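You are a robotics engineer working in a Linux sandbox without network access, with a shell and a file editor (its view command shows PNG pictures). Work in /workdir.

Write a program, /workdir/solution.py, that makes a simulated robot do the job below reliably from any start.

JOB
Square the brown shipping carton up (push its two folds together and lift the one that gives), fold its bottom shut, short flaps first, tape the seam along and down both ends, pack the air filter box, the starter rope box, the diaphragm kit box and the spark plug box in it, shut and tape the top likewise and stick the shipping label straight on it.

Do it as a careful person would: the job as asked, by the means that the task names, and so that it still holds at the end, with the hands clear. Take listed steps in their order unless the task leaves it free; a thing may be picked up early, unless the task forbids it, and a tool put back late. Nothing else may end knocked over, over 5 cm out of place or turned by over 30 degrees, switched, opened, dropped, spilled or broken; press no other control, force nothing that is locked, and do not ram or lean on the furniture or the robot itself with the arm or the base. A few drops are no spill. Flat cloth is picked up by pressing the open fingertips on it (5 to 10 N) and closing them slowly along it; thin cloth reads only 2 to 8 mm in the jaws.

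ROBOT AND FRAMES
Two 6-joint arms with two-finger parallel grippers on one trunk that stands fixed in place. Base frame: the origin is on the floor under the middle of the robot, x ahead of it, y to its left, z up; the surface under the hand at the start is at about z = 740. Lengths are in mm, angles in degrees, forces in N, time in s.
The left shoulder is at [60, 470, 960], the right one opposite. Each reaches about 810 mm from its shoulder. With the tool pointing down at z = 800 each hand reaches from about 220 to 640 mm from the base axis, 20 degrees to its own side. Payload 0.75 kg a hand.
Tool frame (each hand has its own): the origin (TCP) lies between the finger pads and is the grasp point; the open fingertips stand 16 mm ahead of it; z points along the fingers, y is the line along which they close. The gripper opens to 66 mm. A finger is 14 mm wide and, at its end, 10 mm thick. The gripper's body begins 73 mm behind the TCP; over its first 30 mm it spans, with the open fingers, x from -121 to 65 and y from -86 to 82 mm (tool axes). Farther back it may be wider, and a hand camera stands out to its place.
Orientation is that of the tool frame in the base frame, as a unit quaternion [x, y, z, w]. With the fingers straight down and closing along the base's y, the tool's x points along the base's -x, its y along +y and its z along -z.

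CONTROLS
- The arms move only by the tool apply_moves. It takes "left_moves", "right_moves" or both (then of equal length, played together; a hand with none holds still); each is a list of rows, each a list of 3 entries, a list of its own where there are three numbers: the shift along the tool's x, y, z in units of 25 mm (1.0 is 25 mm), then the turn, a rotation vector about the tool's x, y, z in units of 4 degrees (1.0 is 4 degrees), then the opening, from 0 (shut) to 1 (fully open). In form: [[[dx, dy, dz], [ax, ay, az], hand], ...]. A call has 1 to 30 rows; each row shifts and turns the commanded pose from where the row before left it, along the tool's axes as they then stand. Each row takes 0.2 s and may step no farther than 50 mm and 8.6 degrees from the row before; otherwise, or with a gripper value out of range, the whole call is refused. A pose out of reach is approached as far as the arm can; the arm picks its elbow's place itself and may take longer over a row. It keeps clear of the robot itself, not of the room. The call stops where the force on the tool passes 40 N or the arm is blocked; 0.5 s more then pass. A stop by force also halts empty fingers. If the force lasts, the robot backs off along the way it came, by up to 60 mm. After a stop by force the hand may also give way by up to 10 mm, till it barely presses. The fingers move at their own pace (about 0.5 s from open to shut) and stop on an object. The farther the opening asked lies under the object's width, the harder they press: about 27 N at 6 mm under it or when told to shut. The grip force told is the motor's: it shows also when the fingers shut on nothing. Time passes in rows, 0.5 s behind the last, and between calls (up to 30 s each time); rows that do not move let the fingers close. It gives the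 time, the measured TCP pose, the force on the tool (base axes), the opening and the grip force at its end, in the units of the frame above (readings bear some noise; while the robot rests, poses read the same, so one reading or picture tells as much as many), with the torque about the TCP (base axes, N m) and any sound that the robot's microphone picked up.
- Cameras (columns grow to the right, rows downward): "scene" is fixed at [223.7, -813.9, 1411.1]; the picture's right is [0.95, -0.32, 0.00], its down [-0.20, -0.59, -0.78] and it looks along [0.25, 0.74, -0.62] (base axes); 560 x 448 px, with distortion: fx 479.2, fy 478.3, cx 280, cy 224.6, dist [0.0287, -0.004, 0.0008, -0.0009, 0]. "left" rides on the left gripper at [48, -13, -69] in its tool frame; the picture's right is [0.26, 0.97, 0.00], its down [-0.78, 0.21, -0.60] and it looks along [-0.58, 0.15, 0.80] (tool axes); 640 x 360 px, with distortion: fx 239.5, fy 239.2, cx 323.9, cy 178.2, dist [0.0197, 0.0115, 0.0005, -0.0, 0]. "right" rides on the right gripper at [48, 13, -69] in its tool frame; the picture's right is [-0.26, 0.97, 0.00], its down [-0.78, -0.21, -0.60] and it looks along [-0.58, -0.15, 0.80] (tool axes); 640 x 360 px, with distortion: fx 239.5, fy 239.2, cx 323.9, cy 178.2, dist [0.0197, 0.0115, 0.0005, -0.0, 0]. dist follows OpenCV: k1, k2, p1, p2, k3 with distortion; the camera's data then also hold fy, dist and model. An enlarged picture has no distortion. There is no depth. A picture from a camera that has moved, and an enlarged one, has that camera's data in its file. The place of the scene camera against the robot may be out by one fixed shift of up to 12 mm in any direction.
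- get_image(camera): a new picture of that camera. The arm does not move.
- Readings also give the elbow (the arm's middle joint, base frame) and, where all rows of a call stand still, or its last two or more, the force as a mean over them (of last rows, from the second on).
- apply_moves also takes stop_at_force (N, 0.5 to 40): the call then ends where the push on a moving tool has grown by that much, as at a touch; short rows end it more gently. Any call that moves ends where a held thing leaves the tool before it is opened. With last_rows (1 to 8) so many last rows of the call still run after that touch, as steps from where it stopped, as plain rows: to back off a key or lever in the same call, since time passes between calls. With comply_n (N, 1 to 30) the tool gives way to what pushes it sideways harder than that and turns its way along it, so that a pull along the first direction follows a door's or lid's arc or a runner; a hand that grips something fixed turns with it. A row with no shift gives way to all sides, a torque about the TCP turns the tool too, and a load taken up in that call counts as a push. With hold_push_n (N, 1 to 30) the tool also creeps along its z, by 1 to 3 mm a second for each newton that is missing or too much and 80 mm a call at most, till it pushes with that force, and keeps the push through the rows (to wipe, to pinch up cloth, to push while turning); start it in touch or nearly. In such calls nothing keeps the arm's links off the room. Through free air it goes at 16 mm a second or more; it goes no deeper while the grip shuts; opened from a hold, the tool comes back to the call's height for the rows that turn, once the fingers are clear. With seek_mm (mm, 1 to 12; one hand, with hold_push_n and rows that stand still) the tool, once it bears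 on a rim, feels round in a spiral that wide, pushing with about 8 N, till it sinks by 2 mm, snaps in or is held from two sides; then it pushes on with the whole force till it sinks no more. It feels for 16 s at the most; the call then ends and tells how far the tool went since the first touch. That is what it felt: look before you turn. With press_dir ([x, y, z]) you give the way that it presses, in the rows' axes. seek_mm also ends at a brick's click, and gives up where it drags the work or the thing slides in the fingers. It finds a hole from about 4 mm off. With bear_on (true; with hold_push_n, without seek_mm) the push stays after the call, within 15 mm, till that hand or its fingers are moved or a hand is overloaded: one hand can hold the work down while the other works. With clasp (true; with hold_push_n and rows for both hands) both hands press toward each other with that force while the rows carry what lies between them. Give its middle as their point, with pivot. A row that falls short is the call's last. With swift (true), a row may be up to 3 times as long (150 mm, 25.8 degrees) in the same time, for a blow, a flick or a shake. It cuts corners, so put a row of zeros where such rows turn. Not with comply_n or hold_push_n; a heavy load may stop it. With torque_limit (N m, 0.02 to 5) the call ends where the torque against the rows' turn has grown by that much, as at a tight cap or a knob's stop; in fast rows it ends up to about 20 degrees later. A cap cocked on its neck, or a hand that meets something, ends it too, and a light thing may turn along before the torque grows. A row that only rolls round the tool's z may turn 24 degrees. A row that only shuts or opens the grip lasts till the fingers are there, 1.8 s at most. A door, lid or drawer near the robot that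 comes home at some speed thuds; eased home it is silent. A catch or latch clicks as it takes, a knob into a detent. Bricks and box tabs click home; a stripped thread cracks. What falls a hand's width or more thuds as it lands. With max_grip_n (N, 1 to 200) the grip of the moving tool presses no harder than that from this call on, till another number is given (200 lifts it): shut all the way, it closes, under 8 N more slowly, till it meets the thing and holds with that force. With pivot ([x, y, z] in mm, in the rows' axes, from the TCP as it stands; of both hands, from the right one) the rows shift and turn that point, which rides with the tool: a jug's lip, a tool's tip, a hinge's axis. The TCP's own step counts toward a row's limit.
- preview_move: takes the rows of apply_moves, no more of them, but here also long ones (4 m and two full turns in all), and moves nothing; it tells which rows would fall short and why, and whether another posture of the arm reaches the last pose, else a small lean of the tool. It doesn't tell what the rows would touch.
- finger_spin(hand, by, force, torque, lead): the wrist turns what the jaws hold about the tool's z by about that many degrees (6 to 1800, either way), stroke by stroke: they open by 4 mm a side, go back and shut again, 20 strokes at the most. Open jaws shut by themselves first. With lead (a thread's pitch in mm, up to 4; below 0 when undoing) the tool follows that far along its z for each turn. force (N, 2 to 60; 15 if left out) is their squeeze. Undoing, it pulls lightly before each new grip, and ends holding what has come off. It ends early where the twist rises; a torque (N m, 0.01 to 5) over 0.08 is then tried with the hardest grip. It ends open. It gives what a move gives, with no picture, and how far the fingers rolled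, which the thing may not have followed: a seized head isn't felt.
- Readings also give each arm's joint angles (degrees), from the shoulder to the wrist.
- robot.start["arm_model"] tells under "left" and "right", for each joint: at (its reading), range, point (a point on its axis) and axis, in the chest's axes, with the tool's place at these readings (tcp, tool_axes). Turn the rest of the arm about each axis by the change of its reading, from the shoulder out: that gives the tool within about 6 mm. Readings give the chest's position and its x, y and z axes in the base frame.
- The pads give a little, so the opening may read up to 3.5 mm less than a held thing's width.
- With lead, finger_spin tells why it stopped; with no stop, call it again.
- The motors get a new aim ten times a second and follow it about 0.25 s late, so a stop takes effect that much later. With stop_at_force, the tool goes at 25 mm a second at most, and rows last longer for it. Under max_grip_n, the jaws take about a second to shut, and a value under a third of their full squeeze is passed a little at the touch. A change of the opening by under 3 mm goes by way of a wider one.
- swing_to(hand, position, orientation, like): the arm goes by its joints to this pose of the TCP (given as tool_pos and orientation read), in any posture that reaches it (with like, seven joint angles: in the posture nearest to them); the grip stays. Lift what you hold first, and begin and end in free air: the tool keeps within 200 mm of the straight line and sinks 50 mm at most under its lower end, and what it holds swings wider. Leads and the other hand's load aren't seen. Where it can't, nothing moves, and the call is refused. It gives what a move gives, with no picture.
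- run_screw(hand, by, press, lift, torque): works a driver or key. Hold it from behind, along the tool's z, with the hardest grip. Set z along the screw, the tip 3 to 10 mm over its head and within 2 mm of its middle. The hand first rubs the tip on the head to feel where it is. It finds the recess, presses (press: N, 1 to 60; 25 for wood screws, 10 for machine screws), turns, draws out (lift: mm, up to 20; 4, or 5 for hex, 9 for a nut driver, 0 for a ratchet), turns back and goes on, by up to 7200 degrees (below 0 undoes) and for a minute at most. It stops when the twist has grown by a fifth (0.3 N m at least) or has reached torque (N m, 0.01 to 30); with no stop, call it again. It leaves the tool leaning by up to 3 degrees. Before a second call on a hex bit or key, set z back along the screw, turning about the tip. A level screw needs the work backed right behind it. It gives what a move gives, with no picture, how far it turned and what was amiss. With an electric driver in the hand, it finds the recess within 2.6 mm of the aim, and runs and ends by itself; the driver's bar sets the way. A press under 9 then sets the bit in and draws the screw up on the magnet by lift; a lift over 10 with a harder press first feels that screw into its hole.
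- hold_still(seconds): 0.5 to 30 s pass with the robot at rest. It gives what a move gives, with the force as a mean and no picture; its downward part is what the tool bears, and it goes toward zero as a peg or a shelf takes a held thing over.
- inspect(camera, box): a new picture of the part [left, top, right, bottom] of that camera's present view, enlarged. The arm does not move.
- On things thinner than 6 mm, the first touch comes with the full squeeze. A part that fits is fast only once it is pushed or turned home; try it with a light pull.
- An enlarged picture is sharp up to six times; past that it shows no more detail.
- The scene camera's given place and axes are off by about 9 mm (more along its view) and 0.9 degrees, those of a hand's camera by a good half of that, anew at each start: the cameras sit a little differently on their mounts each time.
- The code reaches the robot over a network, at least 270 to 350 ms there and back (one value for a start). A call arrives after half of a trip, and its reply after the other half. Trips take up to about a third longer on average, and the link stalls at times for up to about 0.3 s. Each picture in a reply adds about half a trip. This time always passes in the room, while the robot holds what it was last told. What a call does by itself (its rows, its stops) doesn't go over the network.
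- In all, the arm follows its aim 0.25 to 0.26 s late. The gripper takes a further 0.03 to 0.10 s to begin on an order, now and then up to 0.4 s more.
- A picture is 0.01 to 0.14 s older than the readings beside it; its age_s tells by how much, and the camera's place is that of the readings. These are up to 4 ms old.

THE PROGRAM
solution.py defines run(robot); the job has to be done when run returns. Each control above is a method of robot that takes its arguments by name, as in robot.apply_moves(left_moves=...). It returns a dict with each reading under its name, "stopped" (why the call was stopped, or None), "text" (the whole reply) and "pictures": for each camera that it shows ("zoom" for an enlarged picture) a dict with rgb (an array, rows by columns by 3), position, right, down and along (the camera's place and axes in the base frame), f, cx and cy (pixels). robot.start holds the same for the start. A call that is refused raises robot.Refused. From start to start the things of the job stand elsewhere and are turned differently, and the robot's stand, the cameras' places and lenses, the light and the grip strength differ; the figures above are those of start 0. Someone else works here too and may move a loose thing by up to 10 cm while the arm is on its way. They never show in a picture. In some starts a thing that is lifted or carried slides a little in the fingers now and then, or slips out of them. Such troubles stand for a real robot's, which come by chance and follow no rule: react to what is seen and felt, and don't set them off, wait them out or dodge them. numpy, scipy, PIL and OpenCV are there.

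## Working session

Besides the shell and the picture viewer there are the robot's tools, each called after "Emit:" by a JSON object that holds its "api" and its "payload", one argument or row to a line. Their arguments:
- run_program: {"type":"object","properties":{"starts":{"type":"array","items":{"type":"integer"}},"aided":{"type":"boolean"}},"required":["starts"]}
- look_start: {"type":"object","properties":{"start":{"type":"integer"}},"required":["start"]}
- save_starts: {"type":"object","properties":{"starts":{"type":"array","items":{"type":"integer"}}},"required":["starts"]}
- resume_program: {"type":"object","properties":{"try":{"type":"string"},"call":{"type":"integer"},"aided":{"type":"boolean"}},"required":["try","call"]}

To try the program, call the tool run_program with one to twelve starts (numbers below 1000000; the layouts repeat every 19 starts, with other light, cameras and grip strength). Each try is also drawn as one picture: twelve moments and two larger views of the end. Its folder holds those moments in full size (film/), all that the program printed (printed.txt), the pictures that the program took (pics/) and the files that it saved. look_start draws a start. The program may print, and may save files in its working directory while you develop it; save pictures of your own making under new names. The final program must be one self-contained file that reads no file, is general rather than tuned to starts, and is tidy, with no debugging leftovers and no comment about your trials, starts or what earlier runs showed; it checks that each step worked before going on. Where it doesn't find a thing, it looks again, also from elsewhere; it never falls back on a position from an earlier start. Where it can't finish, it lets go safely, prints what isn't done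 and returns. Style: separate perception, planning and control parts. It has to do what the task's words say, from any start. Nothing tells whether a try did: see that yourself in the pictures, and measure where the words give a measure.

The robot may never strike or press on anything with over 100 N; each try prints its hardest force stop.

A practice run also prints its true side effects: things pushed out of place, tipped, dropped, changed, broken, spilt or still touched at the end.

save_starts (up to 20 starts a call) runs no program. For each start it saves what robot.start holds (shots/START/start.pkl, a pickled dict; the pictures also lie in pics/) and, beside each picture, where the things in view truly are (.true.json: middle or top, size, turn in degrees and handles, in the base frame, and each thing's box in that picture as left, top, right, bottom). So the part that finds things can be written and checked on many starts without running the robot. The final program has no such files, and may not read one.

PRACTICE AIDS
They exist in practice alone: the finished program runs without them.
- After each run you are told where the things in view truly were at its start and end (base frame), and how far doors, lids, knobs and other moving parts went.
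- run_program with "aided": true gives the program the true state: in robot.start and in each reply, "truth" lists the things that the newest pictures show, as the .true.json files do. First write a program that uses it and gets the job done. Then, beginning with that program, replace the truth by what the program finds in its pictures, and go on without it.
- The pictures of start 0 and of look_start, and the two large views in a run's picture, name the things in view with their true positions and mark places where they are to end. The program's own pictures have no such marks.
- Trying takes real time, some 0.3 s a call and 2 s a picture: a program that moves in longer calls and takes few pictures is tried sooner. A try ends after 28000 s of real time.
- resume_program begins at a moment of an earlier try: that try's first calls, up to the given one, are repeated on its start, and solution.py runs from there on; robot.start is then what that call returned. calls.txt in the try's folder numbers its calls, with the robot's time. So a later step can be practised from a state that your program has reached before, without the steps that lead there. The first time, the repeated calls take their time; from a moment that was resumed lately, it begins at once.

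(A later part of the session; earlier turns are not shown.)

```bash
cd /workdir; cat src/e_plan.py
```

```text
# ======================================================================================
# Planning: free space and routes
# ======================================================================================

def tip_at(point, axes):
    """The tool pose whose fingertips' middle is at that point."""
    return Pose(point, axes).advanced(-TIP)


def leaning(way, lean, x):
    """Tool axes that point down and lean by so much toward that level way."""
    return axes_from(way * sind(lean) - UP * cosd(lean), x=x)


def gripper_points(opening):
    """Points on the gripper's outside, in tool axes, the fingertips' eight first."""
    fingers = np.stack([finger_points(opening, side) for side in (1, -1)], 1).reshape(-1, 3)
    rail = [(x, y, z) for x in (-23, 23) for y in (-84, -42, 0, 42, 84) for z in (-73, -98)]
    cameras = ([(68, y, z) for y in (-30, 0, 30) for z in (-66, -95)] +
               [(x, y, z) for x in (-70, -121) for y in (-22, 22) for z in (-100, -145)])
    return np.concatenate([fingers, rail, cameras])


def arm_balls(hand, q, opening, load=()):
    """Balls that stand for the arm, its gripper and the points (in tool axes) of what it holds."""
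    elbow, wrist, tool = arm_points(hand, q)
    points = tool @ np.concatenate([gripper_points(opening), np.reshape(load, (-1, 3))])
    links = np.concatenate([np.linspace(tool @ vec(0, 0, -115), wrist, 4), np.linspace(wrist, elbow, 9)[1:],
                            np.linspace(elbow, shoulder(hand), 8)[1:]])
    return np.concatenate([points, links]), np.r_[np.zeros(len(points)), np.full(len(links), 40.0)]


def trunk_room(hand, q):
    """How far the wrist and the hand are from where the robot stops them near its own trunk."""
    _, wrist, tool = arm_points(hand, q)
    return min(np.hypot(point[0] - 10, point[2] - 805) - radius
               for point, radius in ((wrist, 172), (tool @ vec(0, 0, -100), 205)))


class Space:
    """What the arms must keep clear of: the table, blocks (each a pose and half sizes) and each other."""

    def __init__(self, blocks, arms=()):
        self.middles = np.array([pose.pos for pose, _ in blocks]).reshape(-1, 1, 3)
        self.axes = np.array([pose.rot for pose, _ in blocks]).reshape(-1, 3, 3)
        self.halves = np.array([half for _, half in blocks]).reshape(-1, 1, 3)
        self.arms = {arm.hand: arm_balls(arm.hand, arm.aim, arm.opening, arm.load) for arm in arms}

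    def off(self, points):
        """Each point's distance from the nearest block."""
        over = np.abs((points - self.middles) @ self.axes) - self.halves
        off = np.linalg.norm(np.maximum(over, 0), axis=2) + np.minimum(over.max(2), 0)
        return off.min(0, initial=500.0)

    def clearance(self, arm, q, opening=None, table=True):
        """The arm's least distance from anything."""
        points, radii = arm_balls(arm.hand, q, arm.opening if opening is None else opening, arm.load)
        least = (np.minimum(self.off(points), points[:, 2] - TABLE if table else np.inf) - radii).min()
        for hand, (others, other_radii) in self.arms.items():
            if hand != arm.hand:
                least = min(least, (cdist(points, others) - radii[:, None] - other_radii).min() - 25)
        return min(least, trunk_room(arm.hand, q) + 20)


def lifted(arm, q, by):
    """The posture with the tool straight over its place, by so much or as far as it goes."""
    for _ in range(int(by // 30)):
        higher = arm.solve(arm.pose_at(q).shifted(30 * UP), q)
        if higher is None or np.abs(higher - q).max() > 30:
            break
        q = higher
    return q


# What is kept clear of before the table has been seen: all that is low, and all that is far.
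UNSEEN = [(Pose((600, 0, TABLE)), vec(400, 900, 85)), (Pose((880, 0, TABLE)), vec(190, 900, 270))]


def rest_posture(hand):
    return inverse(hand, Pose((340, 480 * SIDE[hand], 1040), POINTING_DOWN))


def route(arm, goal, space, margin=30.0, opening=None):
    """A joint track to the goal posture that keeps the margin, or the most of it that its ends allow."""
    def clearance(q):
        return space.clearance(arm, q, opening)

    def track_via(*stations):
        stations = [arm.aim, *stations, goal]
        return [q for a, b in zip(stations, stations[1:]) if np.abs(a - b).max() > 0.01 for q in joint_line(arm.hand, a, b)]

    def candidates():
        yield ()
        for first, last in ((60, 60), (0, 120), (120, 0), (120, 120), (210, 210)):
            yield lifted(arm, arm.aim, first), lifted(arm, goal, last)
        for first, last in ((60, 60), (150, 150)):
            yield lifted(arm, arm.aim, first), rest_posture(arm.hand), lifted(arm, goal, last)
        dice = np.random.default_rng(0)
        for spread in np.linspace(8, 45, 70):
            ends = lifted(arm, arm.aim, dice.choice((0, 60, 150))), lifted(arm, goal, dice.choice((0, 60, 150)))
            middle = np.mean(ends, axis=0) + spread * (dice.normal(size=6) * (0.6, 0.6, 0.6, 1, 1, 1) - (0, 0.7, 0, 0, 0, 0))
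            if joint_room(middle) > 6 and middle[2] > 60 and arm_points(arm.hand, middle)[1][0] > 170:
                yield ends[0], middle, ends[1]

    ends = [(arm.pose_at(q), clearance(q)) for q in (arm.aim, goal)]

    def shortfall(q, before):
        if q[SHOULDER] < before[SHOULDER] and arm.strain(before) > 0.975:
            return margin
        tool = arm.pose_at(q)
        return min(margin, *(room - 3 + 0.2 * np.dot(tool.gap(end), (1, 2)) for end, room in ends)) - clearance(q)

    best, least = None, 0.6 * margin
    for stations in candidates():
        track, worst = track_via(*stations) or [goal], 0.0
        for before, q in zip([arm.aim] + track, track):
            worst = max(worst, shortfall(q, before))
            if worst >= least:
                break
        if worst < least:
            best, least = track, worst
        if least <= 0:
            break
    return best


# ======================================================================================
# Planning: where to look from
# ======================================================================================

def camera_mount(hand):
    s = SIDE[hand]
    return Pose((48, -13 * s, -70), axes_from((-0.574, 0.154 * s, 0.804), x=(0.259 * s, 0.966, 0)))


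def looking_at(hand, target, distance, azimuth, dip, roll=0.0, high=0.0):
    """The tool pose whose camera sees the target from that far, looking that way and so far down.

    With no roll the fingers point below the line of sight; at 180 they point above it.
    The target shows so many degrees over the picture's middle, where the fingertips end.
    """
    along = rot_z(azimuth) @ rot_y(dip) @ X
    axes = axes_from(along, x=rot_z(azimuth) @ Y) @ rot_z(roll) @ rot_x(-high)
    return Pose(target - distance * along, axes) @ camera_mount(hand).inv()


# Distance, azimuth against the line from the shoulder, dip and roll of the calibration pictures.
CALIBRATION_VIEWS = ((340, -60, 55, -120), (340, 0, 45, -60), (340, 60, 45, -90), (340, 10, 70, 0),
                     (340, 60, 45, 60), (400, 60, 45, 150), (340, 0, 45, 90))


def calibration_postures(arm, middle):
    """Postures of varied joint angles from which the hand's camera sees the flat carton."""
    s, toward = SIDE[arm.hand], middle - shoulder(arm.hand)
    found = []
    for distance, azimuth, dip, roll in CALIBRATION_VIEWS:
        for nearer in range(0, 200, 20):
            target = middle - nearer * unit(toward * (1, 1, 0))
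            pose = looking_at(arm.hand, target, distance, bearing(toward) - s * azimuth, dip, -s * roll)
            q = inverse(arm.hand, pose, room=6)
            if q is not None and q[4] > 12 and abs(q[3]) < 110:
                found.append(q)
                break
    return found


# Dip, turn and share of the wished distance for one look after another.
VIEWPOINTS = ((62, 0, 1.0), (52, 35, 1.15), (52, -35, 1.15), (75, 0, 1.35))


def viewpoint(arm, target, distance, azimuth, dip, space, high=12.0):
    """The free posture nearest to the wished one from which the camera sees the target, or None."""
    found = []
    for turn, tilt, roll in itertools.product((0, -15, 15, -30, 30), (0, 12, -12), range(-90, 91, 30)):
        q = arm.solve(looking_at(arm.hand, target, distance, azimuth + turn, min(dip + tilt, 89), roll, high), UPRIGHT_WRIST, room=5)
        if q is not None and abs(q[3]) < 125:
            found.append((abs(turn) + abs(tilt) + 0.15 * abs(roll) + 0.05 * np.abs(q - arm.aim).sum() + max(0, 20 - q[4]), q))
    return next((q for _, q in sorted(found, key=lambda pair: pair[0]) if space.clearance(arm, q) > 30), None)


# ======================================================================================
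# Planning: raising the flat carton. Poses are in its axes.
# ======================================================================================

BRACE_OPENING, FOLD_LANE = 45.0, -15.0
OVERBEND, MOST_OVERBEND, SQUARE = 135, 146, 84
LOWER_TIP, UPPER_TIP = vec(0, BRACE_OPENING / 2, TIP), vec(0, -BRACE_OPENING / 2 - 6, TIP)
FLAT_BLOCK = Pose((FLAT_MIDDLE, 0, FLAT_TOP / 2)), vec(FLAT_RIGHT - FLAT_MIDDLE, FLAT_HALF_WIDTH, FLAT_TOP / 2)


def flat_level(x):
    return np.interp(x, (FLAT_LEFT, 40), (2 * CARD, FLAT_TOP))


def sliding(hand):
    """The open hand presses on its end of the flat carton."""
    x = -65 if hand == "left" else 205
    return tip_at(vec(x, 0, flat_level(x) + 1), leaning(SIDE[hand] * X, 25, -SIDE[hand] * X))


def on_end_wall(side, corner, radius, off):
    """A point so far up the left (-1) or right (1) wall, and so far outside it."""
    return vec(side * (HALF_LENGTH + off * sind(corner)) + radius * cosd(corner), FOLD_LANE,
               CARD + radius * sind(corner) - side * off * cosd(corner))


def bracing(corner, back=0.0):
    """The open left hand stops the left fold with its lower finger, and later the left wall with the upper."""
    axes = leaning(X, np.interp(corner, (0, 16, 55, 135), (22, 26, 55, 64)), -Y)
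    if corner <= 55:
        return Pose((-112 - back, FOLD_LANE, np.interp(corner, (16, 55), (3, 8))), axes) @ Pose(-LOWER_TIP)
    return Pose(on_end_wall(-1, corner, np.interp(corner, (55, 135), (58, 70)), CARD + back), axes) @ Pose(-UPPER_TIP)


def raising(corner, back=0.0, lean=26.0):
    """The shut right hand pushes on the right fold and lifts it."""
    point = on_end_wall(1, corner, np.interp(corner, (20, 50), (152, 138)), np.interp(corner, (0, 20, 50, 90, 120), (2, 4, 7, 5.5, 4.5)))
    return tip_at(point + back * X, leaning(-X, np.interp(corner, (16, 70), (lean, 70)), X))


def raising_room(arms, flat, space):
    """The least room that the carton and the arms have when it is raised there; below 0 if it cannot be."""
    cartons = [Carton.lying(flat, corner) for corner in (0, 10, 20, 30, 45, 90)]
    room = space.off(np.concatenate([carton.rim() for carton in cartons])).min()
    corners_passed = (0, 16, 32, 48, 64, 80, 96, 112, OVERBEND)
    for hand, pose, opening in (("right", raising, 0), ("left", bracing, BRACE_OPENING)):
        if room < 0:
            break
        path = [flat @ pose(0, 15)] + [flat @ pose(corner) for corner in corners_passed]
        track = arms[hand].trace(line(path[0], *path, step=60, turn=12), arms[hand].solve(path[0], UPRIGHT_WRIST, -90), room=6)
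        if track is None or min(q[ELBOW] for q in track) < 45:
            return -1.0
        room = min(room, 2 * track_room(track), *(space.clearance(arms[hand], q, opening, table=False) for q in track))
    return room


def plan_raising(arms, flat, space):
    """The place nearest to the flat carton's own where there is room to raise it, or the one with the most."""
    shifts = itertools.product(range(-120, 151, 15), range(-120, 181, 15), (0, -7, 7, -14, 14))
    best, most = None, 5.0
    shifts = [shift for shift in shifts if 365 <= flat.pos[0] + shift[0] <= 470 and -110 <= flat.pos[1] + shift[1] <= 150]
    for dx, dy, turn in sorted(shifts, key=lambda shift: np.linalg.norm(np.multiply(shift, (1, 1, 4))))[:350]:
        place = on_table(flat.pos[0] + dx, flat.pos[1] + dy, flat.yaw + turn)
        room = raising_room(arms, place, space)
        if room > (12 if dx == dy == turn == 0 else 20):
            return place
        if room > most:
            best, most = place, room
    return best


# ======================================================================================
# Planning: carrying the carton between both hands
# ======================================================================================

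CLASP_OPENING = 40.0
EASY_SPOT, TURNING_SPOT, PACKING_SPOT = (400, 20, -85), (410, 30, -90), (395, 75, -90)


def carry_path(carton, goal):
    """Poses that lift the carton just clear of the table, take it over to the goal and set it down."""
    shape = carton.moved(Pose()).points()
    way = [carton.pose] + line(carton.pose, goal, step=20)
    rise = max(TABLE + 14 - (pose @ shape)[:, 2].min() + pose.pos[2] for pose in way)
    start, end = (Pose((*pose.pos[:2], rise), pose.rot) for pose in (carton.pose, goal))
    return line(carton.pose, start, end, goal.shifted(8 * UP), step=20) + line(goal.shifted(8 * UP), goal, step=4)


def clasp_pose(hand, carton, middle, around, pitch):
    """The tool pose, in the carton's axes, with both fingertips on the end wall about that (y, z).

    The wrist stands out from the carton's long axis toward "around" (0 is along y, 90 along z).
    """
    inward, out = SIDE[hand] * X, vec(0, cosd(around), sind(around))
    point = vec(-middle[0] * cosd(carton.corner), *middle) - inward * (HALF_OUTSIDE[0] + 4 * sind(pitch))
    return tip_at(point, axes_from(inward * cosd(pitch) - out * sind(pitch), x=-out))


def track_room(track):
    """How far a joint track keeps from the ends of the ranges and from a straight wrist."""
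    bend = np.array([q[4] for q in track])
    return min(2 * min(map(joint_room, track)), (bend * np.sign(bend[0])).min())


def plan_clasp(arm, carton, path, space):
    """The hold, in the carton's axes, with which the arm best follows the carton's path.

    Gives it with the posture to begin in, or None.
    """
    up = unit((carton.pose.rot[2] + path[-1].rot[2])[1:])
    middle = np.clip(45 * up, (-34, -12), (34, 12))
    panels, back = Space(list(carton.moved(Pose()).panels().values())), -30 * SIDE[arm.hand] * X
    best, most = None, 3.0
    for turn, pitch in itertools.product(range(-180, 180, 15), (30, 45, 15, 0)):
        hold = clasp_pose(arm.hand, carton, middle, bearing(up) + turn, pitch)
        if panels.off(hold @ gripper_points(CLASP_OPENING)[8:]).min() < 6:
            continue
        poses = [carton.pose @ hold.shifted(back)] + [pose @ hold for pose in [carton.pose] + path[::2]] + [path[-1] @ hold.shifted(back)]
        for start in postures(arm.hand, poses[0]):
            track = arm.trace(poses, start)
            room = min(track_room(track), 28 - 0.02 * np.abs(track[0] - arm.aim).sum()) if track else 0
            if room > most:
                room = min(room, *(space.clearance(arm, q, CLASP_OPENING) for q in track))
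            if room > most:
                best, most = (hold, track[0]), room
    return best


# ======================================================================================
# Planning: flaps and tape. Poses are in the standing carton's axes: x right, y away, z up.
# ======================================================================================

LID, END = HALF_OUTSIDE[2], HALF_OUTSIDE[0]
HOLDING = leaning(X, 16, -Y)
STRADDLE = 36.0


def on_flap(out, angle, radius, off=CARD / 2, along=0.0):
    """A point so far from the hinge of the flap on that side, and so far outside the middle of its card."""
    wall, hinge, sideways = (HALF_LENGTH, SHORT_HINGE, Y) if out[0] else (HALF_WIDTH, LONG_HINGE, X)
    return (out * (wall + CARD / 2 - radius * sind(angle) + off * cosd(angle)) +
            UP * (hinge + radius * cosd(angle) + off * sind(angle)) + along * sideways)


def folding_left(angle):
    """The open left hand pushes the left short flap with one finger; the other passes over it."""
    point = on_flap(-X, angle, np.interp(angle, (0, 60, 90), (60, 62, 66)), along=34)
    return tip_at(point + 34 * HOLDING[:, 1] * np.sign(HOLDING[0, 1]), HOLDING)


def holding_short(depth):
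    """The open left hand has a finger on each short flap."""
    return tip_at(vec(7, 34, SHORT_HINGE - depth), HOLDING)


def folding_right(angle):
    point = on_flap(X, angle, np.interp(angle, (0, 45, 100), (62, 56, 42)), 4, along=-5)
    return tip_at(point, leaning(rot_z(np.interp(angle, (0, 60), (-35, 0))) @ -X, 46, -X))


def folding_near(angle):
    """The open right hand pushes the near long flap with its upper finger; the lower ends on the wall."""
    axes = leaning(Y, 40, X)
    point = on_flap(-Y, angle, np.interp(angle, (0, 30, 60, 90), (66, 60, 50, 48)), np.interp(angle, (0, 50), (5.5, 2)), along=15)
    return tip_at(point - 33 * axes[:, 1] * np.sign(axes[2, 1]), axes)


def folding_far(angle):
    """The left hand pushes the far long flap with one finger; the other ends on the near flap."""
    point = on_flap(Y, angle, np.interp(angle, (0, 45, 90), (64, 62, 74.75 - STRADDLE / 2)), np.interp(angle, (0, 90), (2, 4)), along=-25)
    return tip_at(point - Y * (STRADDLE / 2 + np.interp(angle, (0, 90), (0, 2))), leaning(X, 46, X))


def holding_aside():
    """The shut left hand presses on the far flap, clear of the tape gun's way."""
    way = rot_z(-40) @ X
    return tip_at(vec(-58, 54, LID + 3), leaning(way, 60, way))


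def spreading(hand, angle):
    """The shut hand pushes a long flap outward: the left one the far flap, the right one the near."""
    s = SIDE[hand]
    return tip_at(on_flap(s * Y, angle, 58, -np.interp(angle, (-60, 0), (5, 7))), leaning(s * X, 45, -s * X))


GUN_GRIP = Pose((-62, HANDLE[1], -10), rot_y(12) @ POINTING_DOWN)
TAPE_LEG, FIRST_TILT = 48.0, -25.0
ROLLER_SIDE, ROLLER_LID = END + ROLLER_RADIUS, LID + ROLLER_RADIUS
SEALING_SPOT, SEALING_DRIFTS = (420, -28, -62), (Pose(), Pose((2, 5, 0), rot_z(-1)))
TAPING_START, TAPING_END = vec(30, 20, 110, -165, 55, 20), vec(70, 60, 60, -100, 90, -100)


def gun_at(x, z, tilt, skew=0.0):
    """The gun with its roller's axis at (x, 0, z), travelling to the left; at tilt 0 it points straight down."""
    return Pose((x, 0, z), rot_z(skew) @ axes_from(-Y, x=X * sind(tilt) - UP * cosd(tilt))) @ Pose(-ROLLER)


def plan_taping(arm, at, hold):
    """The least skew with which the arm gets the gun up the right wall, and the most tilt with
    which it gets it down the left one; or None. The hold is the gun's pose in the tool's axes."""
    def reaches(places, tilt, skew, like):
        track = [arm.solve(at @ gun_at(x, z, tilt, skew) @ hold.inv(), like, room=3) for x, z in places]
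        return all(q is not None and np.abs(q - like).max() < 90 and trunk_room(arm.hand, q) > 5 for q in track)

    low = LID - TAPE_LEG
    up = ((ROLLER_SIDE + 30, low + 25), (ROLLER_SIDE + 18, low), (ROLLER_SIDE - 5, low), (ROLLER_SIDE - 5, ROLLER_LID + 8))
    down = ((-ROLLER_SIDE - 5, low + 8), (-ROLLER_SIDE + 4, low + 8), (-ROLLER_SIDE - 5, LID))
    skew = next((skew for skew in range(0, -13, -1) if reaches(up, FIRST_TILT, skew, TAPING_START)), None)
    tilt = next((tilt for tilt in range(52, 43, -2) if reaches(down, tilt, 0, TAPING_END)), None)
    return None if None in (skew, tilt) else (skew, tilt)


def can_seal(arms, at):
    """Whether both arms reach for shutting and taping the carton that stands so."""
    holds = [arms["left"].solve(at @ pose, UPRIGHT_WRIST) for pose in (holding_short(18), folding_far(90), holding_aside())]
    return all(q is not None and q[ELBOW] > 29 for q in holds) and plan_taping(arms["right"], at, GUN_GRIP.inv()) is not None


def plan_sealing(arms, roll, flaps, space):
    """The place and turn at which to shut and tape the carton: with room round it, and well within both arms' reach."""
    best, most = None, 0.0
    for x, y, yaw in sorted(itertools.product(range(396, 437, 8), range(-44, -11, 8), (-60, -62, -64)),
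                            key=lambda spot: np.abs(np.subtract(spot, SEALING_SPOT) * (1, 1, 3)).sum()):
        carton = Carton.resting(x, y, yaw, roll, flaps)
        room = min(space.off(carton.rim()).min(), 28)
        if room > most:
            strays = [Pose(carton.pose.pos + size * np.r_[way[:2], 0], rot_z(yaw + 0.45 * size * way[2]))
                      for size in (3, 6, 9) for way in corners(np.ones(3))]
            room *= np.mean([can_seal(arms, at) for at in strays])
        if room > most:
            best, most = (x, y, yaw), room
    return best


def gun_exit(q):
    """Postures that bring the gun back from the left wall.

    There the shoulder is too weak to lift it, so the elbow lifts it and the wrist folds it in first.
    """
    raised = vec(q[0], q[1], 30, q[3], q[4], q[5])
    level = vec(q[0], q[1], 30, q[3], q[4] + 15, -140)
    folded = vec(q[0] - 5, q[1], 36, -113, 122, -140)
    return [raised, level, folded, folded + vec(-10, -25, 20, 0, 0, 0), vec(35, 15, 95, -110, 70, -110)]


def gun_points():
    """Points on the tape gun's outside."""
    turns = np.linspace(0, 360, 10, endpoint=False)
    rings = [middle + (radius * cosd(a), radius * sind(a), z) for middle, radius in ((ROLL, ROLL_RADIUS), (ROLLER, ROLLER_RADIUS))
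             for a in turns for z in (-29, 29)]
    return np.concatenate([rings, HANDLE + corners(HANDLE_HALF)])


# ======================================================================================
# Planning: the boxes
# ======================================================================================

GRIP_DEPTH, GRIP_SHIFT, FLOOR = 15.0, 10.0, CARD / 2 - SHORT_HINGE
UPRIGHT, ANY_LEAN = (0,), (0, -10, -20, -30)
PILE_END = dict(zip(BOXES, (1, -1, -1, 1)))
WORK_ZONE = Pose((355, 30, TABLE)), vec(200, 235, 100)
BRACING_LANE = Pose((-210, FOLD_LANE, 0)), vec(105, 40, 100)


def box_opening(half):
    return min(FULL_OPENING, 2 * half[1] + 26)


def box_grips(arm, box, space, leans=UPRIGHT):
    """The grips across a box (its pose and half sizes) that the arm has, in the box's axes, each with its posture over it.

    A grip leans along the box, and an upright one is shifted toward the hand's back.
    """
    pose, half = box
    for lean, turned in itertools.product(leans, (0, 180)):
        grip = tip_at(rot_z(turned) @ vec(GRIP_SHIFT * sind(90 + 3 * lean), 0, half[2] - GRIP_DEPTH), rot_z(turned) @ rot_y(lean) @ POINTING_DOWN)
        path = [(pose @ grip).advanced(by) for by in (-75, -35, 0)] + [(pose @ grip).shifted(55 * UP)]
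        start = arm.solve(path[0], UPRIGHT_WRIST, 6)
        track = start is not None and arm.trace(path, start, room=6)
        if track and min(q[ELBOW] for q in track) > 38 and track_room(track) > 12:
            if min(space.clearance(arm, q, box_opening(half), table=False) for q in track) > 1:
                yield grip, track[0]


def plan_parking(arm, half, grip, table, free, space):
    """The nearest pose on the free cells where the arm can put the box that it holds so, and take it again upright."""
    places = table.PLACES[free & grown(free, -1)]
    places = places[(np.linalg.norm(places - shoulder(arm.hand), axis=1) < 620) & (places[:, 0] > 275)]
    for place in sorted(places, key=lambda place: place[0] + 0.7 * place[1]):
        for yaw in (90, -90, 0, 180, 45, -45, 135, -135):
            pose = on_table(*place[:2], yaw, TABLE + half[2])
            if table.all_in(free, footprint(pose, half)) and space.off(footprint(pose, half)).min() > 26:
                track = [arm.solve((pose @ grip).shifted(height * UP), UPRIGHT_WRIST, 8) for height in (0, 60)]
                if all(q is not None and q[WRIST] > 12 and space.clearance(arm, q, box_opening(half), table=False) > 5 for q in track):
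                    if any(q[ELBOW] > 48 for _, q in box_grips(arm, (pose, half), space)):
                        return pose
    return None


def dragging(hand, point, lean):
    """The shut hand reaches out and has its fingertips on that point."""
    way = unit((point - shoulder(hand)) * (1, 1, 0))
    return tip_at(point, leaning(way, lean, -way))


def plan_drag(arms, box, space):
    """How a fingertip can draw a far box toward the left arm: the hand, its lean and the shift; or None."""
    pose, half = box
    top, rim = pose.pos + half[2] * UP, footprint(Pose(pose.pos * (1, 1, 0) + UP * (TABLE + 4), pose.rot), half)
    least = min(space.off(rim).min() - 2, 6)

    def reaches(hand, lean, shift):
        stations = [arms[hand].solve(dragging(hand, top + shift + height * UP, lean), UPRIGHT_WRIST, 3) for height in (0, 40)]
        return all(q is not None and q[ELBOW] > 34 and q[WRIST] > 10 and space.clearance(arms[hand], q, 0) > 3 for q in stations)

    def remoteness(shift):
        return max(np.linalg.norm((top + shift - shoulder("left"))[:2]), 520) + 0.15 * np.linalg.norm(shift)

    for hand in HANDS:
        found = []
        for lean, way in itertools.product((25, 35, 43, 50, 55), range(70, 211, 10)):
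            for length in range(0, 241, 15):
                shift = length * rot_z(way) @ X
                if (top + shift)[1] > 330 or space.off(rim + shift).min() < least or not reaches(hand, lean, shift):
                    break
                found.append((remoteness(shift) + 0.1 * lean, lean, shift))
        if found:
            score, lean, shift = min(found, key=lambda entry: entry[0])
            if score < remoteness(np.zeros(3)) - 10:
                return hand, lean, shift
    return None


def packing_pose(half, end, level):
    """The tool's pose, in the standing carton's axes, when it lets go of a box over that end's pile."""
    return tip_at(vec(36 * end, 0, max(level + 2 * half[2] - GRIP_DEPTH + 1, LONG_HINGE - 76)), axes_from(-UP, x=end * X))


# ======================================================================================
# Planning: the label
# ======================================================================================

LABEL_PITCH, LABEL_BAR, LABEL_LANE, LABELLING_SPOT = 30.0, -33.0, -26.0, (400, 100, -90)
HELD_LABEL = np.array([(x, y, z) for x in (-38, 38) for y in (-25, 25) for z in (0, 100)], float)


def pinching(roll):
    """The fingers pinch the label's free end, with the camera to one side or the other (1 or -1); in the label's axes."""
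    along = Y * cosd(LABEL_PITCH) - UP * sind(LABEL_PITCH)
    return tip_at(LABEL_BAR * Y - 9 * along, axes_from(along, x=roll * X))


def plan_pinch(arm, label, space):
    """The roll with which the arm best pinches the label, and its posture just short of it; or None."""
    found = [(min(space.clearance(arm, q, 50), 30) - 0.02 * np.abs(q - UPRIGHT_WRIST).sum(), roll, q)
             for roll in (1, -1) for q in postures(arm.hand, (label @ pinching(roll)).advanced(-40))
             if joint_room(q) > 5 and arm.trace(peeling(label, roll), q)]
    return max(found, key=lambda entry: entry[0])[1:] if found else None


def peeling(label, roll):
    """The poses from the pinch on that lift the label off its backing."""
    return [label @ pinching(roll).shifted(by) for by in ((0, 0, 0), (0, 7, 25), (0, 13, 50), (0, 13, 75), (0, -20, 150))]


def laying(roll, x, height):
    """The hand holds the label along the lid, so high over it; in the standing carton's axes."""
    return Pose((x, LABEL_LANE, LID + height), axes_from(-X * cosd(LABEL_PITCH) - UP * sind(LABEL_PITCH), x=roll * Y))


def dabbing(x, height=0.0, lane=LABEL_LANE):
    return tip_at(vec(x, lane, LID + 2 + height), leaning(X, 25, X))
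```

```bash
cd /workdir; cat src/d_control.py; cat dev/dry_all.py; cat dev/full.py
```

```text
# ======================================================================================
# Control
# ======================================================================================

# The joints' stiffness (N m a degree), their friction (degrees), and the sag and added friction
# (degrees) that come with each metre of the arm's overhang.
STIFFNESS = vec(1.3, 4.6, 4.8, 0.65, 1.5, 0.15)
FRICTION = vec(0.17, 0.12, 0.34, 0.2, 0.22, 0.19)
SAG, LOAD_FRICTION = vec(0, 1.22, 0.85, 2.72, 1.35, 0), vec(0, 0.77, 0.24, 0, 0, 0)
SHOULDER, ELBOW, WRIST = 1, 2, 4
ARM_WEIGHT, SHOULDER_TORQUE = 10.5, 15.0
ROW_STEP, ROW_TURN, ROWS_PER_CALL = 49.0, 8.4, 30


class Stopped(Failure):
    """The robot ended a move early."""


class Arm:
    """One arm: takes true poses and turns them into rows for the robot."""

    def __init__(self, hand, start):
        self.hand, self.calibration = hand, Calibration(hand)
        self.update(start)
        self.ordered = self.read          # the pose that the robot has been told
        self.aim = self.joints.copy()     # the true joint angles that are wanted
        self.lean = np.zeros(6)           # the share of each joint's friction that the order makes up for
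        self.trim = np.zeros(6)           # what the order adds for sag that the model misses
        self.contact = TIP * UP           # the point, in tool axes, with which it pushes
        self.push = np.zeros(3)           # the force with which it pushes there
        self.weight = None                # a held thing's centre of mass in tool axes, and its weight
        self.load = ()                    # points on the held thing, in tool axes
        self.opening = min(self.width, FULL_OPENING)

    def update(self, reply):
        def value(name):
            return reply[f"{self.hand}_{name}"]

        self.read = Pose(value("tool_pos"), Rotation.from_quat(value("orientation")).as_matrix())
        self.joints = np.delete(np.array(value("joint angles"), float), 2)
        self.force = np.array(reply.get(f"{self.hand}_mean force", value("contact_force")), float)
        self.width = float(value("width"))

    def set_calibration(self, calibration):
        self.aim = self.aim + calibration.joint_zero - self.calibration.joint_zero
        self.calibration = calibration

    def pose_at(self, q):
        return forward(self.hand, q).shifted(self.calibration.base_shift)

    @property
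    def pose(self):
        """Where the tool truly is."""
        return self.calibration.tool(self.read, self.joints)

    @property
    def touch(self):
        """Where the point with which it pushes truly is."""
        return self.pose @ self.contact

    @property
    def goal(self):
        """Where the tool is wanted."""
        return self.pose_at(self.aim)

    def solve(self, pose, near=None, room=1.5):
        """True joint angles for a true pose, or None."""
        near = self.aim if near is None else near
        found = [q for q in postures(self.hand, pose.shifted(-self.calibration.base_shift))
                 if joint_room(q - self.calibration.joint_zero) >= room]
        return min(found, key=lambda q: np.abs(q - near)[3:].sum(), default=None)

    def trace(self, path, near=None, room=1.5, partly=False):
        """Joint angles along a path of poses. Where a pose is out of reach or the wrist would flip,
        it gives None, or with partly it stays at the last pose that it reaches."""
        track = [self.aim if near is None else near]
        for pose in path:
            q = self.solve(pose, track[-1], room)
            if q is None or np.abs(q - track[-1]).max() > 70:
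                return (track + track[-1:] * len(path))[1:len(path) + 1] if partly else None
            track.append(q)
        return track[1:]

    def burden(self, q):
        """For each joint, the arm's own overhang (m) and the torque that a held thing asks."""
        elbow, wrist, tool = arm_points(self.hand, q)
        overhang = sum(joint_torques(self.hand, q, point, weight * UP) * (np.arange(6) < count)
                       for point, weight, count in ((elbow, 0.8, 2), (wrist, 1.0, 3), (tool.pos, 0.7, 6)))
        middle, weight = self.weight or (np.zeros(3), 0.0)
        return overhang, joint_torques(self.hand, q, tool @ middle, weight * UP)

    def strain(self, q):
        """The torque that the shoulder bears, as a part of the most that it can lift."""
        overhang, held = self.burden(q)
        return -(ARM_WEIGHT * overhang[SHOULDER] + held[SHOULDER]) / SHOULDER_TORQUE

    def order_for(self, q, last):
        """The pose to order so that the joints, with their sag and friction, go from last to q."""
        self.lean = np.where(np.abs(q - last) > 0.1, np.sign(q - last), self.lean)
        self.aim = q
        overhang, held = self.burden(q)
        motors = q - self.calibration.joint_zero + self.trim + SAG * overhang
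        motors += self.lean * (FRICTION + LOAD_FRICTION * np.abs(overhang))
        motors += (held + joint_torques(self.hand, q, forward(self.hand, q) @ self.contact, self.push)) / STIFFNESS
        return forward(self.hand, np.clip(motors, JOINT_RANGE[:, 0] + 0.3, JOINT_RANGE[:, 1] - 0.3))

    def rows_needed(self, start, goal):
        """A strained shoulder and a nearly straight elbow can only move slowly."""
        return max((start[SHOULDER] - goal[SHOULDER]) / (1.0 if self.strain(start) > 0.9 else 6.0),
                   abs(goal[ELBOW] - start[ELBOW]) / np.interp(start[ELBOW], (40, 90), (2.5, 9.0)))

    def row_to(self, pose):
        step = self.ordered.inv() @ pose
        self.ordered = pose
        return [(step.pos / 25).tolist(), (rotvec_of(step.rot) / 4).tolist(), float(np.clip(self.opening / FULL_OPENING, 0, 1))]

    @property
    def stand(self):
        """The true joint angles."""
        q = self.solve(self.pose, self.joints, room=-30)
        return self.joints + self.calibration.joint_zero if q is None else q


class Rig:
    """Both arms, the cameras and the microphone."""

    def __init__(self, robot):
        self.robot = robot
        self.arms = {hand: Arm(hand, robot.start) for hand in HANDS}
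        self.left, self.right = self.arms["left"], self.arms["right"]
        self.reply, self.sounds = robot.start, []

    def take(self, reply):
        self.reply = reply
        for arm in self.arms.values():
            arm.update(reply)
        for sounds in re.findall(r"^heard: (.*)$", reply["text"], re.MULTILINE):
            self.sounds += re.findall(r"\w+", sounds)
        return reply

    def play(self, tracks, openings=None, pushes=None, **options):
        """Runs joint tracks together, each with its pushes; all three go by hand.

        A stop also slackens the other arm, so that is told its order again. After a stop by
        force of an arm that is stretched out, where friction reads as force, it goes on.
        """
        for hand, opening in (openings or {}).items():
            self.arms[hand].opening = opening
        count = max(len(track) for track in tracks.values())
        stations = [{self.arms[hand]: (track[min(k, len(track) - 1)], pushes[hand][k] if pushes else np.zeros(3))
                     for hand, track in tracks.items()} for k in range(count)]
        for _ in range(4):
            stopped, reached = self.send(stations, options)
            if not stopped:
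                return
            stations = stations[reached:]
            for arm in self.arms.values():
                if arm.hand not in tracks:
                    self.send([{arm: (arm.aim, arm.push)}], {})
            if "passed its limit" not in stopped or all(arm.aim[ELBOW] > 80 for arm in stations[0]):
                break
        raise Stopped(stopped)

    def send(self, stations, options):
        """Sends the rows for the stations. Gives the reason of a stop, or None, and the station it was bound for."""
        arms = list(stations[0])
        orders, bound_for = {arm: [arm.ordered] for arm in arms}, [0]
        last = {arm: arm.aim if arm.push.any() else arm.stand for arm in arms}
        for k, station in enumerate(stations):
            ends, parts = {}, 1
            for arm, (q, push) in station.items():
                slow, arm.push = arm.rows_needed(arm.aim, q), push
                ends[arm] = arm.order_for(q, last[arm])
                last[arm] = np.where(np.abs(q - last[arm]) > 0.1, q, last[arm])
                parts = max(parts, int(max(slow, *np.divide(orders[arm][-1].gap(ends[arm]), (ROW_STEP, ROW_TURN)))) + 1)
            bound_for += [k] * parts
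            for arm in arms:
                orders[arm] += [orders[arm][-1].toward(ends[arm], part / parts) for part in range(1, parts + 1)]
        for first in range(0, len(bound_for) - 1, ROWS_PER_CALL):
            moves = {f"{arm.hand}_moves": [arm.row_to(pose) for pose in orders[arm][first + 1:first + 1 + ROWS_PER_CALL]]
                     for arm in arms}
            reply = self.take(self.robot.apply_moves(**moves, **options))
            stopped = reply["stopped"] or next((f"{key}: {reply[key]}" for key in reply if "out of reach" in key), None)
            if stopped:
                row = re.search(r"row (\d+)", stopped)
                k = min(first + (int(row.group(1)) if row else ROWS_PER_CALL), len(bound_for) - 1)
                for arm in self.arms.values():
                    arm.ordered = arm.read if "measured one" in stopped else orders[arm][k] if arm in arms else arm.ordered
                for arm in arms:
                    arm.aim, arm.push = arm.stand, np.zeros(3)
                return stopped, bound_for[k]
        return None, len(stations)

    def swing(self, hand, q):
        """A short move by the joints, through free air. It tells the order outright, where rows only tell changes."""
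        arm = self.arms[hand]
        order = arm.order_for(q, arm.stand)
        try:
            reply = self.take(self.robot.swing_to(hand=hand, position=order.pos.tolist(), like=np.insert(q, 2, 0).tolist(),
                                                  orientation=Rotation.from_matrix(order.rot).as_quat().tolist()))
        except self.robot.Refused:
            return self.play({hand: [q]})
        arm.ordered = order
        if reply["stopped"]:
            arm.ordered, arm.aim = arm.read, arm.stand
            raise Stopped(reply["stopped"])

    def travel(self, hand, track, opening=None):
        """Runs a joint track through free air. Rows cannot steer a nearly straight wrist, so it swings across there."""
        openings = None if opening is None else {hand: opening}
        stretches = [(straight, list(part)) for straight, part in itertools.groupby(track, key=lambda q: abs(q[WRIST]) < 11)]
        for k, (straight, part) in enumerate(stretches):
            if not straight:
                self.play({hand: part}, openings)
            else:
                self.swing(hand, stretches[k + 1][1][0] if k + 1 < len(stretches) else part[-1])
        if stretches[-1][0]:
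            self.play({hand: track[-1:]}, openings)

    def move(self, step=20.0, turn=6.0, openings=None, partly=False, **stations):
        """Moves the named hands together along straight lines through their stations.

        A station is a pose, or a pose and the force with which the hand pushes there.
        """
        keys = {hand: [(self.arms[hand].goal, self.arms[hand].push)] +
                [key if isinstance(key, tuple) else (key, np.zeros(3)) for key in stations[hand]] for hand in stations}
        paths, pushes = {hand: [] for hand in keys}, {hand: [] for hand in keys}
        for k in range(1, len(next(iter(keys.values())))):
            count = max(len(line(keys[hand][k - 1][0], keys[hand][k][0], step=step, turn=turn)) for hand in keys)
            for hand in keys:
                (start, before), (end, after) = keys[hand][k - 1:k + 1]
                paths[hand] += [start.toward(end, part / count) for part in range(1, count + 1)]
                pushes[hand] += list(np.linspace(before, after, count + 1)[1:])
        tracks = {hand: self.arms[hand].trace(path, partly=partly) for hand, path in paths.items()}
        for hand, track in tracks.items():
            if track is None:
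                raise Failure(f"the {hand} hand cannot reach along its way to {paths[hand][-1].pos.round()}")
        self.play(tracks, openings, pushes)

    def grip(self, hand, opening, rows=4, **options):
        """Opens or shuts the fingers and gives their opening."""
        arm = self.arms[hand]
        self.play({hand: [arm.aim] * rows}, {hand: opening}, {hand: [arm.push] * rows}, **options)
        return arm.width

    def settle(self, *hands, within=1.5, tries=3):
        """In free air, trims the orders till the tools are where they are wanted."""
        for _ in range(tries):
            off = [self.arms[h] for h in hands if max(np.divide(self.arms[h].pose.gap(self.arms[h].goal), (1, 0.5))) > within]
            if not off:
                return
            for arm in off:
                arm.trim = arm.trim + 0.6 * np.clip(arm.aim - arm.stand, -3, 3)
            self.play({arm.hand: [arm.aim] for arm in off})

    def wait(self, seconds):
        self.take(self.robot.hold_still(seconds=seconds))

    def look(self, hand):
        """A new picture of the hand's camera, with its calibrated pose."""
        view, arm = View(self.robot.get_image(camera=hand)["pictures"][hand]), self.arms[hand]
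        view.hand, view.read, view.joints, view.tool, view.opening = hand, arm.read, arm.joints, arm.pose, arm.width
        view.pose = arm.calibration.camera(view.told, arm.read, arm.joints)
        return view
"""kinematic dry run of the whole job on true layouts: python3 dry_all.py LAST k..."""
import sys,traceback
from h import *
from lay import things
import lib
src=open('dry.py').read(); exec(src[src.index('class Mock'):src.index('run,name=')])
STIFFNESS[:]=1e6
lib.gone_from=lambda *a:False; lib.box_in_carton=lambda *a:True
Rig.look=lambda s,h:True
class Dry(Job):
    def calibrate_arms(s):
        T=s.T; c=T.get('carton',dict(centre=[430,10],yaw=-90)); s.rest(*HANDS); flat=on_table(*c['centre'][:2],c['yaw'])
        s.search('f',lambda v:1,[vec(400,-70,TABLE)],('right',),420)
        for h in ('right','left'):
            for q in calibration_postures(s.rig.arms[h],flat@(FLAT_MIDDLE,0,5)): s.go(h,q)
            s.rest(h)
        s.flat=flat
    def survey(s):
        T=s.T; o=[s.look_at('left',t,370,62) for t in [vec(330,450,TABLE),vec(480,320,TABLE),vec(600,80,TABLE)]]; s.rest('left')
        o+=[s.look_at('right',t,370,55) for t in [vec(620,-200,TABLE),s.flat.pos+(70,-400,0)]]; s.rest('right')
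        if not all(o): s.o.append(str(o))
        t=T['shipping label']; s.label=on_table(*t['centre'][:2],t['yaw'],LABEL_LEVEL)
        t=T.get('red tape gun',dict(centre=[s.flat.pos[0]+44,s.flat.pos[1]-401],yaw=10)); s.gun=on_table(*t['centre'][:2],t['yaw'],GUN_LEVEL)
        s.boxes={n:(on_table(*T[n]['centre'][:2],T[n]['yaw'],TABLE+BOXES[n][2]),BOXES[n]) for n in BOXES}
        s.table=TableMap([]); P=s.table.PLACES; s.bare=(P[...,0]>min(290,s.flat.pos[0]-120))&(P[...,0]<s.flat.pos[0]+250)&(P[...,1]<s.flat.pos[1]+480)
        fx=max(s.flat.pos[0]+265,max(b[0].pos[0] for b in s.boxes.values())+40); s.board=[(Pose((fx+b+100,s.flat.pos[1]+120,TABLE)),vec(100,250,H)) for b,H in((0,60),(25,130),(60,280))]
    def see_box(s,n,view=None):
        if not view: s.search(n,lambda v:1,[s.boxes[n][0].pos],('left',),260)
    def see_flat(s): s.search('flat',lambda v:1,[s.flat@(FLAT_MIDDLE,0,0)],('right','left'),380)
    def see_carton(s,hands=HANDS,guesses=None,shear=2):
        o=[s.look_at(h,s.carton.pose.pos,370,50,0) for h in hands]
        if not all(o): s.o.append(f'noview{o}')
        if s.carton.roll!=-90: s.carton.corner=90.
    def see_gun(s): s.search('gun',lambda v:1,[s.gun.pos],('right',),270)
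    def search(s,what,find,*a):
        super().search(what,lambda v:1,*a); return s.label
    def holds(s,*a): return True
    def press_folds(s,f,*st,**k): super().press_folds(f,*st,**k); return -.5*st[-1][0]
    def check_tape(s): s.see_carton()
    def check_label(s): s.see_carton(); s.search('l',0,[s.carton.pose.pos+LID*UP],HANDS,280)
    def drag_box(s,n):
        p=s.boxes[n][0].pos; super().drag_box(n); s.o.append(f'drag {n[:3]}{p[:2].astype(int)}{s.boxes[n][0].pos[:2].astype(int)}')
    def put_box_down(s,*a):
        n=s.box_in_hand[0]; super().put_box_down(*a); s.o.append(n[:3])
    def slide_flat(s,p): s.o.append(f'slide{(p.pos-s.flat.pos)[:2].astype(int)}'); super().slide_flat(p)
    def carry(s,*a):
        r=super().carry(*a)
        if not r: s.o.append(f'nocarry{a}')
        return r
class Rb: pass
_play=Rig.play
def play(rig,tracks,*a,**k):
    names=[f.name for f in traceback.extract_stack() if hasattr(Job,f.name) and f.name not in('go','search','rest','look_at')]; who=names[-1]
    if job.table and 'go' not in [f.name for f in traceback.extract_stack()]:
        B={'board':job.board,'gun':job.gun_blocks(),'feeder':[(job.label@Pose(FEEDER),FEEDER_HALF),(job.label,LABEL_HALF)],'box':list(job.boxes.values())}
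        for n,b in B.items():
            if not b or (n,who) in(('gun','take_gun'),('gun','put_gun_back'),('feeder','peel_label'),('box','take_box'),('box','put_box_down'),('box','drag_box')): continue
            sp=Space(b)
            for h,t in tracks.items():
                arm=rig.arms[h]; c=min((sp.off(p)-r).min() for p,r in(arm_balls(h,q,arm.opening,arm.load) for q in t))
                if c<15: job.near[f'{who}/{n}/{h[0]}']=min(c,job.near.get(f'{who}/{n}/{h[0]}',99))
    return _play(rig,tracks,*a,**k)
Rig.play=play
for k in map(int,sys.argv[2:]):
    Rb.start=pickle.load(open(f'/workdir/shots/{k}/start.pkl','rb')); m=Mock(Rig(Rb),0,{}); job=Dry(Rig(m)); job.T=things(k); job.o=[]; job.near={}; t=time.time()
    for name,step in job.steps()[:int(sys.argv[1])+1]:
        try: step()
        except Failure as e: job.o.append(f'FAIL {name}: {e} @'+'>'.join(f.name for f in traceback.extract_tb(e.__traceback__)[1:])); break
    print(k,f't{m.t:.0f} c{time.time()-t:.0f}',*job.o,*[f'{a}={b:.0f}' for a,b in job.near.items()],flush=True)
"""dev driver: real perception, truth only for the log"""
from h import *
import h,traceback
def thing_err(T,n,P,per=180):
    t=T.get(n)
    return '?' if t is None or P is None else f"{P.pos[0]-t['centre'][0]:.0f},{P.pos[1]-t['centre'][1]:.0f},{wrap(P.yaw-t['yaw'],per):.0f}"
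class Dev(Job):
    def say(s,*a):
        rb=s.rig.robot
        with open('notes.txt','a') as f: print(f"[{rb.n} t{s.rig.reply['t']:.0f} c{time.process_time():.0f}]",*a,file=f)
    def truth(s,tag,look=True):
        rb=s.rig.robot
        if not rb.truth: return s.say(tag,s.carton and tell(s.carton),heard(s.rig))
        if look: rb.get_image(camera='scene')
        T=rb.truth; o=[]
        try:
            c=true_carton(s.rig,False)
            if s.carton: o+=['true',tell(c),'err',(s.carton.pose.pos-c.pose.pos).round(),round(wrap(s.carton.pose.yaw-c.pose.yaw),1)]
            elif s.flat: o+=['flat',c.front.pos[:2].round(),round(c.front.yaw),'c',round(c.corner),'err',(s.flat.pos-c.front.pos)[:2].round(),round(wrap(s.flat.yaw-c.front.yaw),1)]
        except Exception as e: o+=['no carton']
        s.say(tag,*o,heard(s.rig))
    def things(s,tag):
        T=s.rig.robot.truth
        s.say(tag,*[f"{n[:3]}{b[0].pos[:2].round().astype(int)}{b[0].yaw:.0f}({thing_err(T,n,b[0])})" for n,b in s.boxes.items()],'gun',thing_err(T,'red tape gun',s.gun,360),'label',thing_err(T,'shipping label',s.label))
def wrapm(name,kind):
    def f(s,*a,**k):
        try: r=getattr(Job,name)(s,*a,**k)
        except Failure as e:
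            s.say('FAIL in',name,e); raise
        tag=name+' '+' '.join(str(np.round(x)) if isinstance(x,(int,float,np.ndarray)) else x[:3] if isinstance(x,str) else '' for x in a[:4])
        if kind=='c': s.truth(tag)
        elif kind=='n': s.truth(tag,False)
        elif kind=='t': s.things(tag)
        elif kind=='r': s.say(tag,r)
        return r
    setattr(Dev,name,f)
for n in 'calibrate_arms slide_flat lift_fold shut_short_flaps shut_long_flaps spread_long_flaps tape_seam take_gun put_gun_back peel_label lay_label recover pack'.split(): wrapm(n,'c')
for n in 'see_carton see_flat carry check_tape check_label'.split(): wrapm(n,'n')
for n in 'survey see_box see_gun drag_box put_box_down'.split(): wrapm(n,'t')
for n in 'press_folds take_box'.split(): wrapm(n,'r')
_look=Rig.look
def look(rig,hand):
    v=_look(rig,hand); os.makedirs('views',exist_ok=True); keep(f'views/{rig.robot.n:04d}',v,rig); return v
Rig.look=look
def slim(v):
    v.__dict__.pop('masks',None); return v
def drive(robot,first=None,last=99,cls=Dev,before=None):
    rig,st=begin(robot,'*' if first is None else first); job=cls(rig); k0=0
    if st: vars(job).update(st['job']); k0=st.get('k',0)
    if before: before(job)
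    steps=job.steps()
    for k in range(k0,min(last+1,len(steps))):
        job.say('==',k,steps[k][0])
        try: job.persist(steps[k][1])
        except Failure: print('NOT DONE from',k,steps[k][0]); break
        except Exception: print(traceback.format_exc()[-900:]); break
        state={a:b for a,b in vars(job).items() if a!='rig'}
        if k>0: state.pop('views',None)
        else: state['views']=[slim(v) for v in job.views]
        import io,contextlib
        with contextlib.redirect_stdout(io.StringIO()): checkpoint(rig,f's{k+1}',job=state,k=k+1)
        job.say('CK',f's{k+1}','call',rig.robot.n)
    else: print('steps done to',k)
    return job
```

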